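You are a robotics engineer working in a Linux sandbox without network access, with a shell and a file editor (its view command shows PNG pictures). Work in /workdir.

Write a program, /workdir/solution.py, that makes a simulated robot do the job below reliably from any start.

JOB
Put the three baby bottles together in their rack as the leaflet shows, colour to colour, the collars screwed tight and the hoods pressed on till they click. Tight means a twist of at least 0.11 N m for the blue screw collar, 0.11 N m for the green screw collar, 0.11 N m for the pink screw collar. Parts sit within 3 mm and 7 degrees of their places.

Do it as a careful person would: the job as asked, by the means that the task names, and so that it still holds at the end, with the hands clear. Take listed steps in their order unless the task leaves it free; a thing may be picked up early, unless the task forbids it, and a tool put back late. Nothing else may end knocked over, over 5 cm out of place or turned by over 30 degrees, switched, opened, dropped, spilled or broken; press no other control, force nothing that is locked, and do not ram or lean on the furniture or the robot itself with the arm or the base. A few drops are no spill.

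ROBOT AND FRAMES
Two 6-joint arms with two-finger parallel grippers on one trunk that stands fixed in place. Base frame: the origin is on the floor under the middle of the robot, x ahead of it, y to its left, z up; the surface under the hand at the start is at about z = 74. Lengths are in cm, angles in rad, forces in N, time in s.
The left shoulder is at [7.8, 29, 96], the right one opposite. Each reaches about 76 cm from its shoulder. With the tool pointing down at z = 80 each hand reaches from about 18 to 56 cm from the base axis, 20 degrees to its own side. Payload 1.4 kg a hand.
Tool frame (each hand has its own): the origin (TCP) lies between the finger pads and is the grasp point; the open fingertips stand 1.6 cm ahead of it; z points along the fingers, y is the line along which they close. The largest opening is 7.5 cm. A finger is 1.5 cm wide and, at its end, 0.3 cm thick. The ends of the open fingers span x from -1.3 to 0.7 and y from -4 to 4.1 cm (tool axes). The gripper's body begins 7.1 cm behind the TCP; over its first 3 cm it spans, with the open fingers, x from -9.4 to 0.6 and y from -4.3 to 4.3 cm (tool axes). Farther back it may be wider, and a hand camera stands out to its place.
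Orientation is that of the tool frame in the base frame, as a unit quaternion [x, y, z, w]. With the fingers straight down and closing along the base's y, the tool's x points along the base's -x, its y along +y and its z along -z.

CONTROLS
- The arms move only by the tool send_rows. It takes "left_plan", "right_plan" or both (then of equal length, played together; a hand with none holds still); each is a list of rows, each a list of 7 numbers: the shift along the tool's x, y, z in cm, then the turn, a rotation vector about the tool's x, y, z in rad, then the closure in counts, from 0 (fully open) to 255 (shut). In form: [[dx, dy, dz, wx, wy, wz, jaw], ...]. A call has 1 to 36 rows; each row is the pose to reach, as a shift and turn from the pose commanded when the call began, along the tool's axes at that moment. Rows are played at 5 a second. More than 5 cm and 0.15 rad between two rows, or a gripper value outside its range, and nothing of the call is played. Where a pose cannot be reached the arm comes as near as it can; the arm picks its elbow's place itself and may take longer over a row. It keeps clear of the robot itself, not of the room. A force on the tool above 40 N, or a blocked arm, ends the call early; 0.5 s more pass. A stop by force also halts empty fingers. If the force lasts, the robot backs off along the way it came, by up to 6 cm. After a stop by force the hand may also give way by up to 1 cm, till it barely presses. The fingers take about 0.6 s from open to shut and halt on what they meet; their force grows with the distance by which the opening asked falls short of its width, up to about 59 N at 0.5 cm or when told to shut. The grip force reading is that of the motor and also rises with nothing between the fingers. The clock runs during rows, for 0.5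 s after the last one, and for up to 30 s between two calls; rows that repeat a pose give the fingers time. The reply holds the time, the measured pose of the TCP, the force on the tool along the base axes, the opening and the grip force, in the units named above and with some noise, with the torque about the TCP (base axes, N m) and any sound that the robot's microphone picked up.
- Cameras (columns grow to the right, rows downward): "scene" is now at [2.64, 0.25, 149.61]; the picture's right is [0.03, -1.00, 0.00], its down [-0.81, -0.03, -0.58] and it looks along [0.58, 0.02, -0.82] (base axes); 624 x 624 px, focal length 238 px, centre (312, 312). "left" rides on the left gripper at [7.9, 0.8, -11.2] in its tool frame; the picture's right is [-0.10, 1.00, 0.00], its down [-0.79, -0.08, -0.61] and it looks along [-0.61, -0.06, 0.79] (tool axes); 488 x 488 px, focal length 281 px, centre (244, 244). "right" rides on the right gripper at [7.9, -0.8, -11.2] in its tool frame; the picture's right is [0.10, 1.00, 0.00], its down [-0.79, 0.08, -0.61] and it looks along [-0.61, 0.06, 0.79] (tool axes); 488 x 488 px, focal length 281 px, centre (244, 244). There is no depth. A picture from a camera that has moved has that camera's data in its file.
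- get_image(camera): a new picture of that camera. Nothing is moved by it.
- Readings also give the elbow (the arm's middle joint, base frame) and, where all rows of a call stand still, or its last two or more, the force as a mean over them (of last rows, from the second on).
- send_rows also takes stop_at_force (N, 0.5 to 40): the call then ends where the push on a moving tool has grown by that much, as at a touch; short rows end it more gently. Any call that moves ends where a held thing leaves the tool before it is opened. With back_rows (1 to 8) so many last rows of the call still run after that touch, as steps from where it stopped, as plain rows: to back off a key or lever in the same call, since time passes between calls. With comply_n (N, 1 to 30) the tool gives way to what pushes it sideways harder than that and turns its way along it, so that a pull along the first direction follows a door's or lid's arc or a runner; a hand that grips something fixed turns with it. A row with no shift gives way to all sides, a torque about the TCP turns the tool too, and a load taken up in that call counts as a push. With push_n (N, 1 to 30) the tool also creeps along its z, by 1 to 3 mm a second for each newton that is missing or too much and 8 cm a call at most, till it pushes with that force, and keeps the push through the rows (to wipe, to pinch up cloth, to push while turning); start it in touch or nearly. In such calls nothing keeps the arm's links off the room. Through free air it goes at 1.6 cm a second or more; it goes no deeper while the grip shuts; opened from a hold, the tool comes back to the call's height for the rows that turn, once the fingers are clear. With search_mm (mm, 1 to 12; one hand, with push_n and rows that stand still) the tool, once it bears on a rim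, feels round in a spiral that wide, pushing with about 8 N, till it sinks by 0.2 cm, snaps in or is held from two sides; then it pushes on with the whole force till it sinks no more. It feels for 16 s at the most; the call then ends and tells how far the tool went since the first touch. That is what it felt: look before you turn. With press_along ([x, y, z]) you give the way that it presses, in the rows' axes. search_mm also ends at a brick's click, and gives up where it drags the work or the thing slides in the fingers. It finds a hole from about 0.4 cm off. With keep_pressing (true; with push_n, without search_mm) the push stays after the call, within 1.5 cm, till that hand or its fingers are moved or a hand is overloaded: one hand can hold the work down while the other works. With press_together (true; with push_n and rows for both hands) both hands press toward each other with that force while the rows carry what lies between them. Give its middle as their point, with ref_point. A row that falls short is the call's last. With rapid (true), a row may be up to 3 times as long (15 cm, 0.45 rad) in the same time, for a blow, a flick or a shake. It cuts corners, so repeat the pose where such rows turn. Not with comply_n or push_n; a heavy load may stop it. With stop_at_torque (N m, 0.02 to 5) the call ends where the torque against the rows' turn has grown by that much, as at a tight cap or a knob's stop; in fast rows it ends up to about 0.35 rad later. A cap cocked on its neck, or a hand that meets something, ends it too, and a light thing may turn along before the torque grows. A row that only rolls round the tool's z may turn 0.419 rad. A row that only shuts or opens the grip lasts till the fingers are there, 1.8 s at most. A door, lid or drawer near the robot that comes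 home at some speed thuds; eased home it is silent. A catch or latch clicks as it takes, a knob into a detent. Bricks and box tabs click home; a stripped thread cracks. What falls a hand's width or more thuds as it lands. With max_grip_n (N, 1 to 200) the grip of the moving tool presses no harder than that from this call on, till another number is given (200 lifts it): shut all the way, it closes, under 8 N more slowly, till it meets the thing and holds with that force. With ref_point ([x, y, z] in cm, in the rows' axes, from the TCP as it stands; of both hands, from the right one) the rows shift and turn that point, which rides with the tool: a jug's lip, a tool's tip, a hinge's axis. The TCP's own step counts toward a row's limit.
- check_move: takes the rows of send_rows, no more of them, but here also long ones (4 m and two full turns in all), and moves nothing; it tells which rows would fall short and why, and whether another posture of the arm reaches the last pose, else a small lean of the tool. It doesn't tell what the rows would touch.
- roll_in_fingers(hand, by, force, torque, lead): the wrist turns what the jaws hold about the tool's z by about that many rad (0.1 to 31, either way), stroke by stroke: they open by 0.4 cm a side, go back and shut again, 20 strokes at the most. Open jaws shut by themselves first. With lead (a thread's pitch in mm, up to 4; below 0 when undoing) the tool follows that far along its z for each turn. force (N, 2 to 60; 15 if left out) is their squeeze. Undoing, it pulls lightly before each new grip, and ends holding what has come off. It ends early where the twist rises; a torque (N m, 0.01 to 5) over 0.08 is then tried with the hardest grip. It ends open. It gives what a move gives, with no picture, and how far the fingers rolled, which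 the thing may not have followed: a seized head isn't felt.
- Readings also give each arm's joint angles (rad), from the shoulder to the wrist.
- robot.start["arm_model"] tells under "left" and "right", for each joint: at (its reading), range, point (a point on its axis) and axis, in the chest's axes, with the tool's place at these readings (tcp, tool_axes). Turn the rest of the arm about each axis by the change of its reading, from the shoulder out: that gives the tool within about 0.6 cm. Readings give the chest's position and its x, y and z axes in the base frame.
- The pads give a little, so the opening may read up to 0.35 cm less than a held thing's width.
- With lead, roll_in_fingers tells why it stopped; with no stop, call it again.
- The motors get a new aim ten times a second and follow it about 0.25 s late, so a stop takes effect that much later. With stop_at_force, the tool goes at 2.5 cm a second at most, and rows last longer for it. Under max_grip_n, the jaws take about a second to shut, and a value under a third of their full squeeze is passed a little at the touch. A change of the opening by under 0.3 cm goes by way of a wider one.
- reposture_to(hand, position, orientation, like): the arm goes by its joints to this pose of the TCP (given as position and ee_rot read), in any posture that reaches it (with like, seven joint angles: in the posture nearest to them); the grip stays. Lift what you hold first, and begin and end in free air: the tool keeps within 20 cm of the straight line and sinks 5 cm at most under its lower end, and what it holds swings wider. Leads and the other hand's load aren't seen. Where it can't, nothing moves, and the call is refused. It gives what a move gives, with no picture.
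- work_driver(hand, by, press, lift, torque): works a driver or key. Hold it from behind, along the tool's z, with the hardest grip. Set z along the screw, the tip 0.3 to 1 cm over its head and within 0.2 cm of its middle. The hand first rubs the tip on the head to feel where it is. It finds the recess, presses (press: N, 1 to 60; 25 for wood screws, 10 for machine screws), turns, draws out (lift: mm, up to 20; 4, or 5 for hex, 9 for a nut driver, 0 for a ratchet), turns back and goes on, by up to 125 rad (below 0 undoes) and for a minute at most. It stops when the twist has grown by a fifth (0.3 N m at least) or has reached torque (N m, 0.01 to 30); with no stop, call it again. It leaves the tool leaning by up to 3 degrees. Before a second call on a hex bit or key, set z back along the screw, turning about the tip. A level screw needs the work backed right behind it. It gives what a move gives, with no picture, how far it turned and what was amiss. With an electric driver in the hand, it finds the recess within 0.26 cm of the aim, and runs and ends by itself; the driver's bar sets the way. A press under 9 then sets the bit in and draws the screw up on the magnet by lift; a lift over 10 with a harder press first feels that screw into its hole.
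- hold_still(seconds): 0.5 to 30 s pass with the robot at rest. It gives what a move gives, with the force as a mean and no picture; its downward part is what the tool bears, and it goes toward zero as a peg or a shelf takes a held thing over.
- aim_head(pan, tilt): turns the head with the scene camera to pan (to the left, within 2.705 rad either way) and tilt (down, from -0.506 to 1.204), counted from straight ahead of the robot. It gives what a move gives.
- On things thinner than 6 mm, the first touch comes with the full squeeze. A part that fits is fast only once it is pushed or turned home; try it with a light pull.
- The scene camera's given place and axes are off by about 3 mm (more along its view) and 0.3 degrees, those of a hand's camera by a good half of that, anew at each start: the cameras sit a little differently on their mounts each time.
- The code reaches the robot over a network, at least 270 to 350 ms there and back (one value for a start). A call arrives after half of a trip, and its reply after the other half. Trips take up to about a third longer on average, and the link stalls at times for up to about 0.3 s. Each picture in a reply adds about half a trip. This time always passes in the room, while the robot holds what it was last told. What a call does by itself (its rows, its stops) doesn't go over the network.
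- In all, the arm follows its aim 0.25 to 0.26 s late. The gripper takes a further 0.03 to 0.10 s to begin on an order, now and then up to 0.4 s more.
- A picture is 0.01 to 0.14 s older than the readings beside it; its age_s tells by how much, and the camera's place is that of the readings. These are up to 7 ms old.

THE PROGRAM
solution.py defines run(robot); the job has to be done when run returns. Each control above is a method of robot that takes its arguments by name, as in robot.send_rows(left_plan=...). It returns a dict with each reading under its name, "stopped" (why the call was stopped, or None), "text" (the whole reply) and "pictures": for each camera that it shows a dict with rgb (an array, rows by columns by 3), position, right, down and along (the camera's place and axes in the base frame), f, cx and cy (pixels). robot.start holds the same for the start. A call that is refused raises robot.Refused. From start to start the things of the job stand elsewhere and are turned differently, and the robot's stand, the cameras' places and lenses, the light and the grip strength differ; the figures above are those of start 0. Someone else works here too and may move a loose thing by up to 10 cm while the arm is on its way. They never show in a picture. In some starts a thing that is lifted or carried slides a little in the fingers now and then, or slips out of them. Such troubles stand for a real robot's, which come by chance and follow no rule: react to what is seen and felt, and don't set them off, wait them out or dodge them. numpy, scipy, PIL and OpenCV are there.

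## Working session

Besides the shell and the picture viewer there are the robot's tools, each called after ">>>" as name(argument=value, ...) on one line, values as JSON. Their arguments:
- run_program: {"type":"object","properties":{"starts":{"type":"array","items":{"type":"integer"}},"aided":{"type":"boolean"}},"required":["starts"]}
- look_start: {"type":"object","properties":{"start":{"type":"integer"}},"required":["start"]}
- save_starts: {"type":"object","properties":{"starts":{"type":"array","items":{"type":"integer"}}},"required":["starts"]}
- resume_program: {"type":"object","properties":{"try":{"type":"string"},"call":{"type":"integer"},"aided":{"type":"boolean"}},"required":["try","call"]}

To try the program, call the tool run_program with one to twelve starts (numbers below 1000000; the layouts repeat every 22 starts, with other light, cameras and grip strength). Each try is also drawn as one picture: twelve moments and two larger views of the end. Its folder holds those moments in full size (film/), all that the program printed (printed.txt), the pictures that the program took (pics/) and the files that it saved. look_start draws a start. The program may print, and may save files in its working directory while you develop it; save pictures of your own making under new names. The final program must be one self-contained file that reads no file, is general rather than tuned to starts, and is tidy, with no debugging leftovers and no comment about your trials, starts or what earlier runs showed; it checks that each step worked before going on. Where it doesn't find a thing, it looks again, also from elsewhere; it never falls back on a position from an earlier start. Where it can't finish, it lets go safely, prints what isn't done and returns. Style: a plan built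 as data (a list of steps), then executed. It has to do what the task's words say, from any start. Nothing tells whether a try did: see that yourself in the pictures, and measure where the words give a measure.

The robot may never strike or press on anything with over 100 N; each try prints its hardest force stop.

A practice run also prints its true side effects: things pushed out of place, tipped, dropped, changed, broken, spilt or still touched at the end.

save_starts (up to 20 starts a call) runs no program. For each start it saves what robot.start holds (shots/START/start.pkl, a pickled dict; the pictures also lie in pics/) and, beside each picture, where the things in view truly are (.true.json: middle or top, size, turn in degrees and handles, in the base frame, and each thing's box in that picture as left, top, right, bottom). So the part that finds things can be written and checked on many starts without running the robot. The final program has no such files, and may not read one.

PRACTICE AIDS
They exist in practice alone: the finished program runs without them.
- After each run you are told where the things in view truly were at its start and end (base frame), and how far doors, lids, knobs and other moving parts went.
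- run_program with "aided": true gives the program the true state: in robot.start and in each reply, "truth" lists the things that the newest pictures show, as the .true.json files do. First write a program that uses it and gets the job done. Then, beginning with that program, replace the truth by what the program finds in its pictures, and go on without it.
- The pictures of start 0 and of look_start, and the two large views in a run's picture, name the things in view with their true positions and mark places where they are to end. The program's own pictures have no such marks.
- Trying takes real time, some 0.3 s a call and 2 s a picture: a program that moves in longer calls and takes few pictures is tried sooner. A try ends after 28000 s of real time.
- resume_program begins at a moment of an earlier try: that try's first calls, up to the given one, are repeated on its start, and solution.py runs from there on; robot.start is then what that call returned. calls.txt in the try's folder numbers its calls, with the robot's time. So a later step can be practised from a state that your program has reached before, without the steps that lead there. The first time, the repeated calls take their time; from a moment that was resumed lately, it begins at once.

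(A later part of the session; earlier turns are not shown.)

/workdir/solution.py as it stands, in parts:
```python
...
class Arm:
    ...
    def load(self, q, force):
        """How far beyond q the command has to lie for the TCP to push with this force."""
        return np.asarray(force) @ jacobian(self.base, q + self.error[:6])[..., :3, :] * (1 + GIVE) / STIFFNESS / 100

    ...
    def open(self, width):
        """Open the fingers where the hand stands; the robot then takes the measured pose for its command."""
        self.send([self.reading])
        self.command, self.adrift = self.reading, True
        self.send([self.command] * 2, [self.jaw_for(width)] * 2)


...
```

View /workdir/tmp/fin3.png

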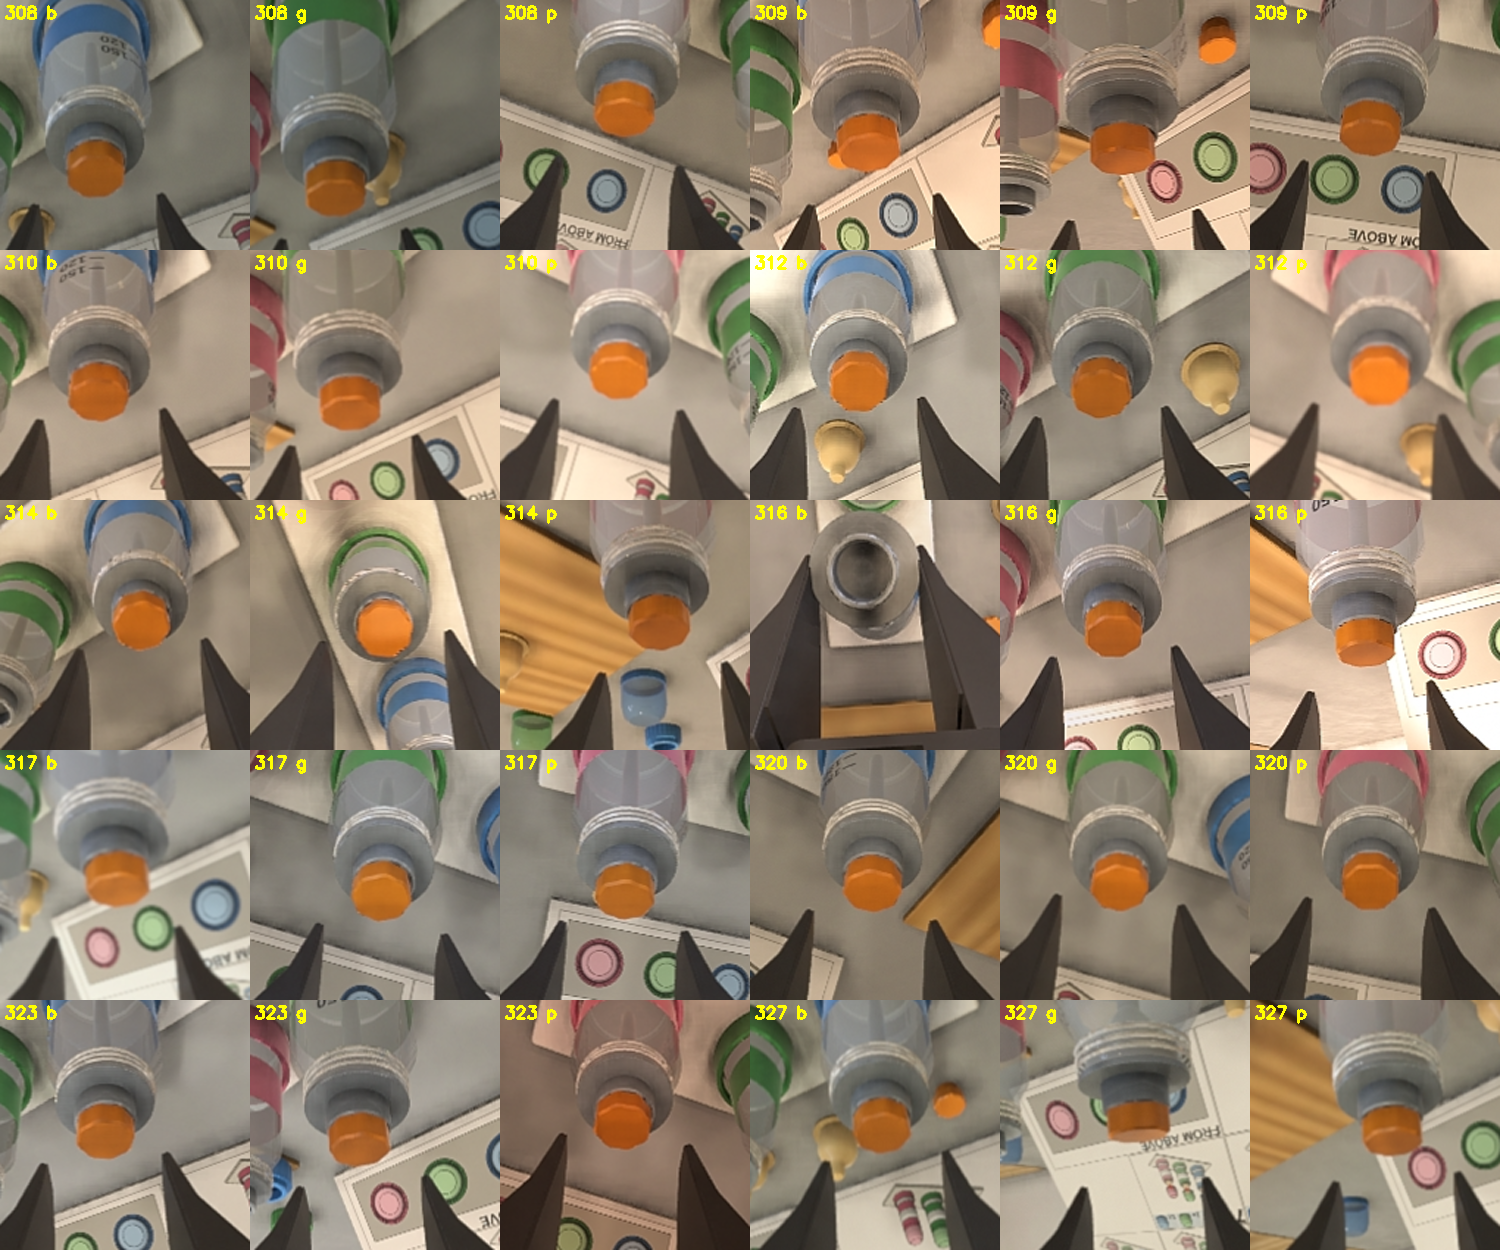

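```bash
cd /workdir && cat > tmp/fin4.py <<'E'
import glob,json,cv2,numpy as np,os
x,y=51.5,8
visits=[]; last=None
for f in sorted(glob.glob('/workdir/runs/068_start316/pics/*t.json')):
    j=json.load(open(f)); sd=1 if 'left' in f else -1
    C=np.array([[-.1*sd,1,0],[-.79,-.08*sd,-.61],[-.61,-.06*sd,.79]]); W=np.array([j['right'],j['down'],j['along']])
    tcp=np.array(j['position'])-W.T@C@np.array([7.9,.8*sd,-11.2])
    k=np.hypot(tcp[0]-x,tcp[1]-y-9.3)<3.5 and tcp[2]<97
    if k:
        if not last: visits.append(None)
        visits[-1]=(f,j,W)
    last=k
t=[]
for f,j,W in visits[:8]:
    p=W@(np.array([x,y+9.3,86])-j['position']); u=j['f']*p[:2]/p[2]+244
    c=cv2.getRectSubPix(cv2.imread(f.replace('.json','.png')),(230,230),tuple(map(float,u)))
    c=cv2.resize(c,(300,300),interpolation=cv2.INTER_CUBIC); cv2.putText(c,os.path.basename(f)[:-5],(4,18),0,.6,(0,255,255),2); t.append(c)
cv2.imwrite('/workdir/tmp/fin4.png',np.vstack([np.hstack(t[:4]),np.hstack(t[4:])]))
E
python3 tmp/fin4.py; cmp solution.py runs/068_start327/solution.py && echo "solution.py is the file that was run"; wc -c runs/068_*/printed.txt | tail -1
```

```text
solution.py is the file that was run
0 total
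```

View /workdir/tmp/fin4.png

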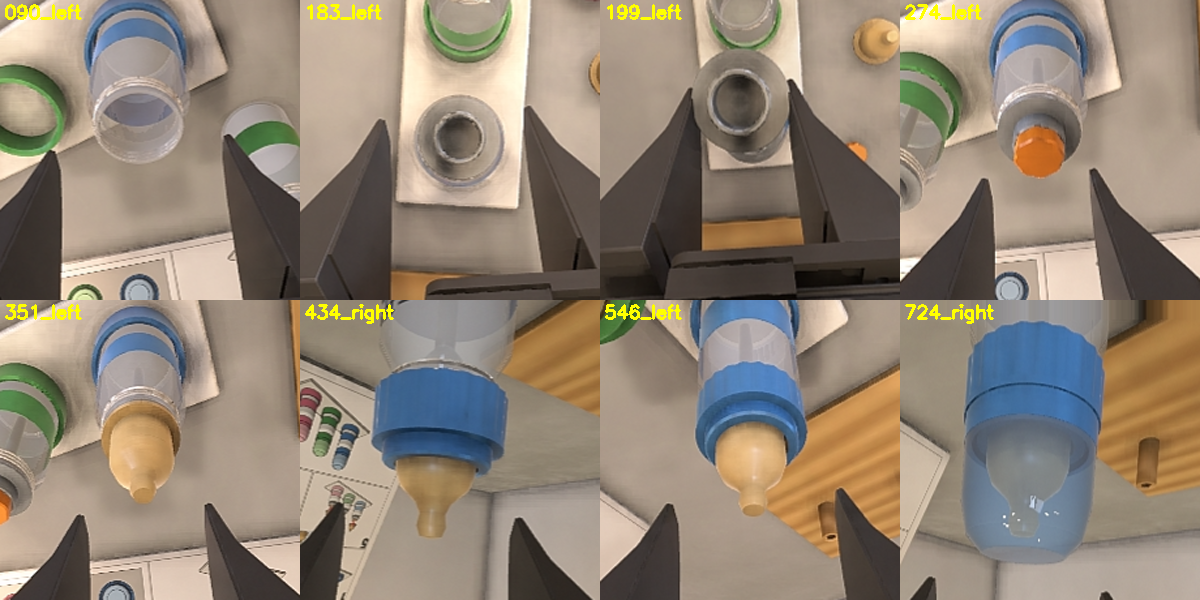

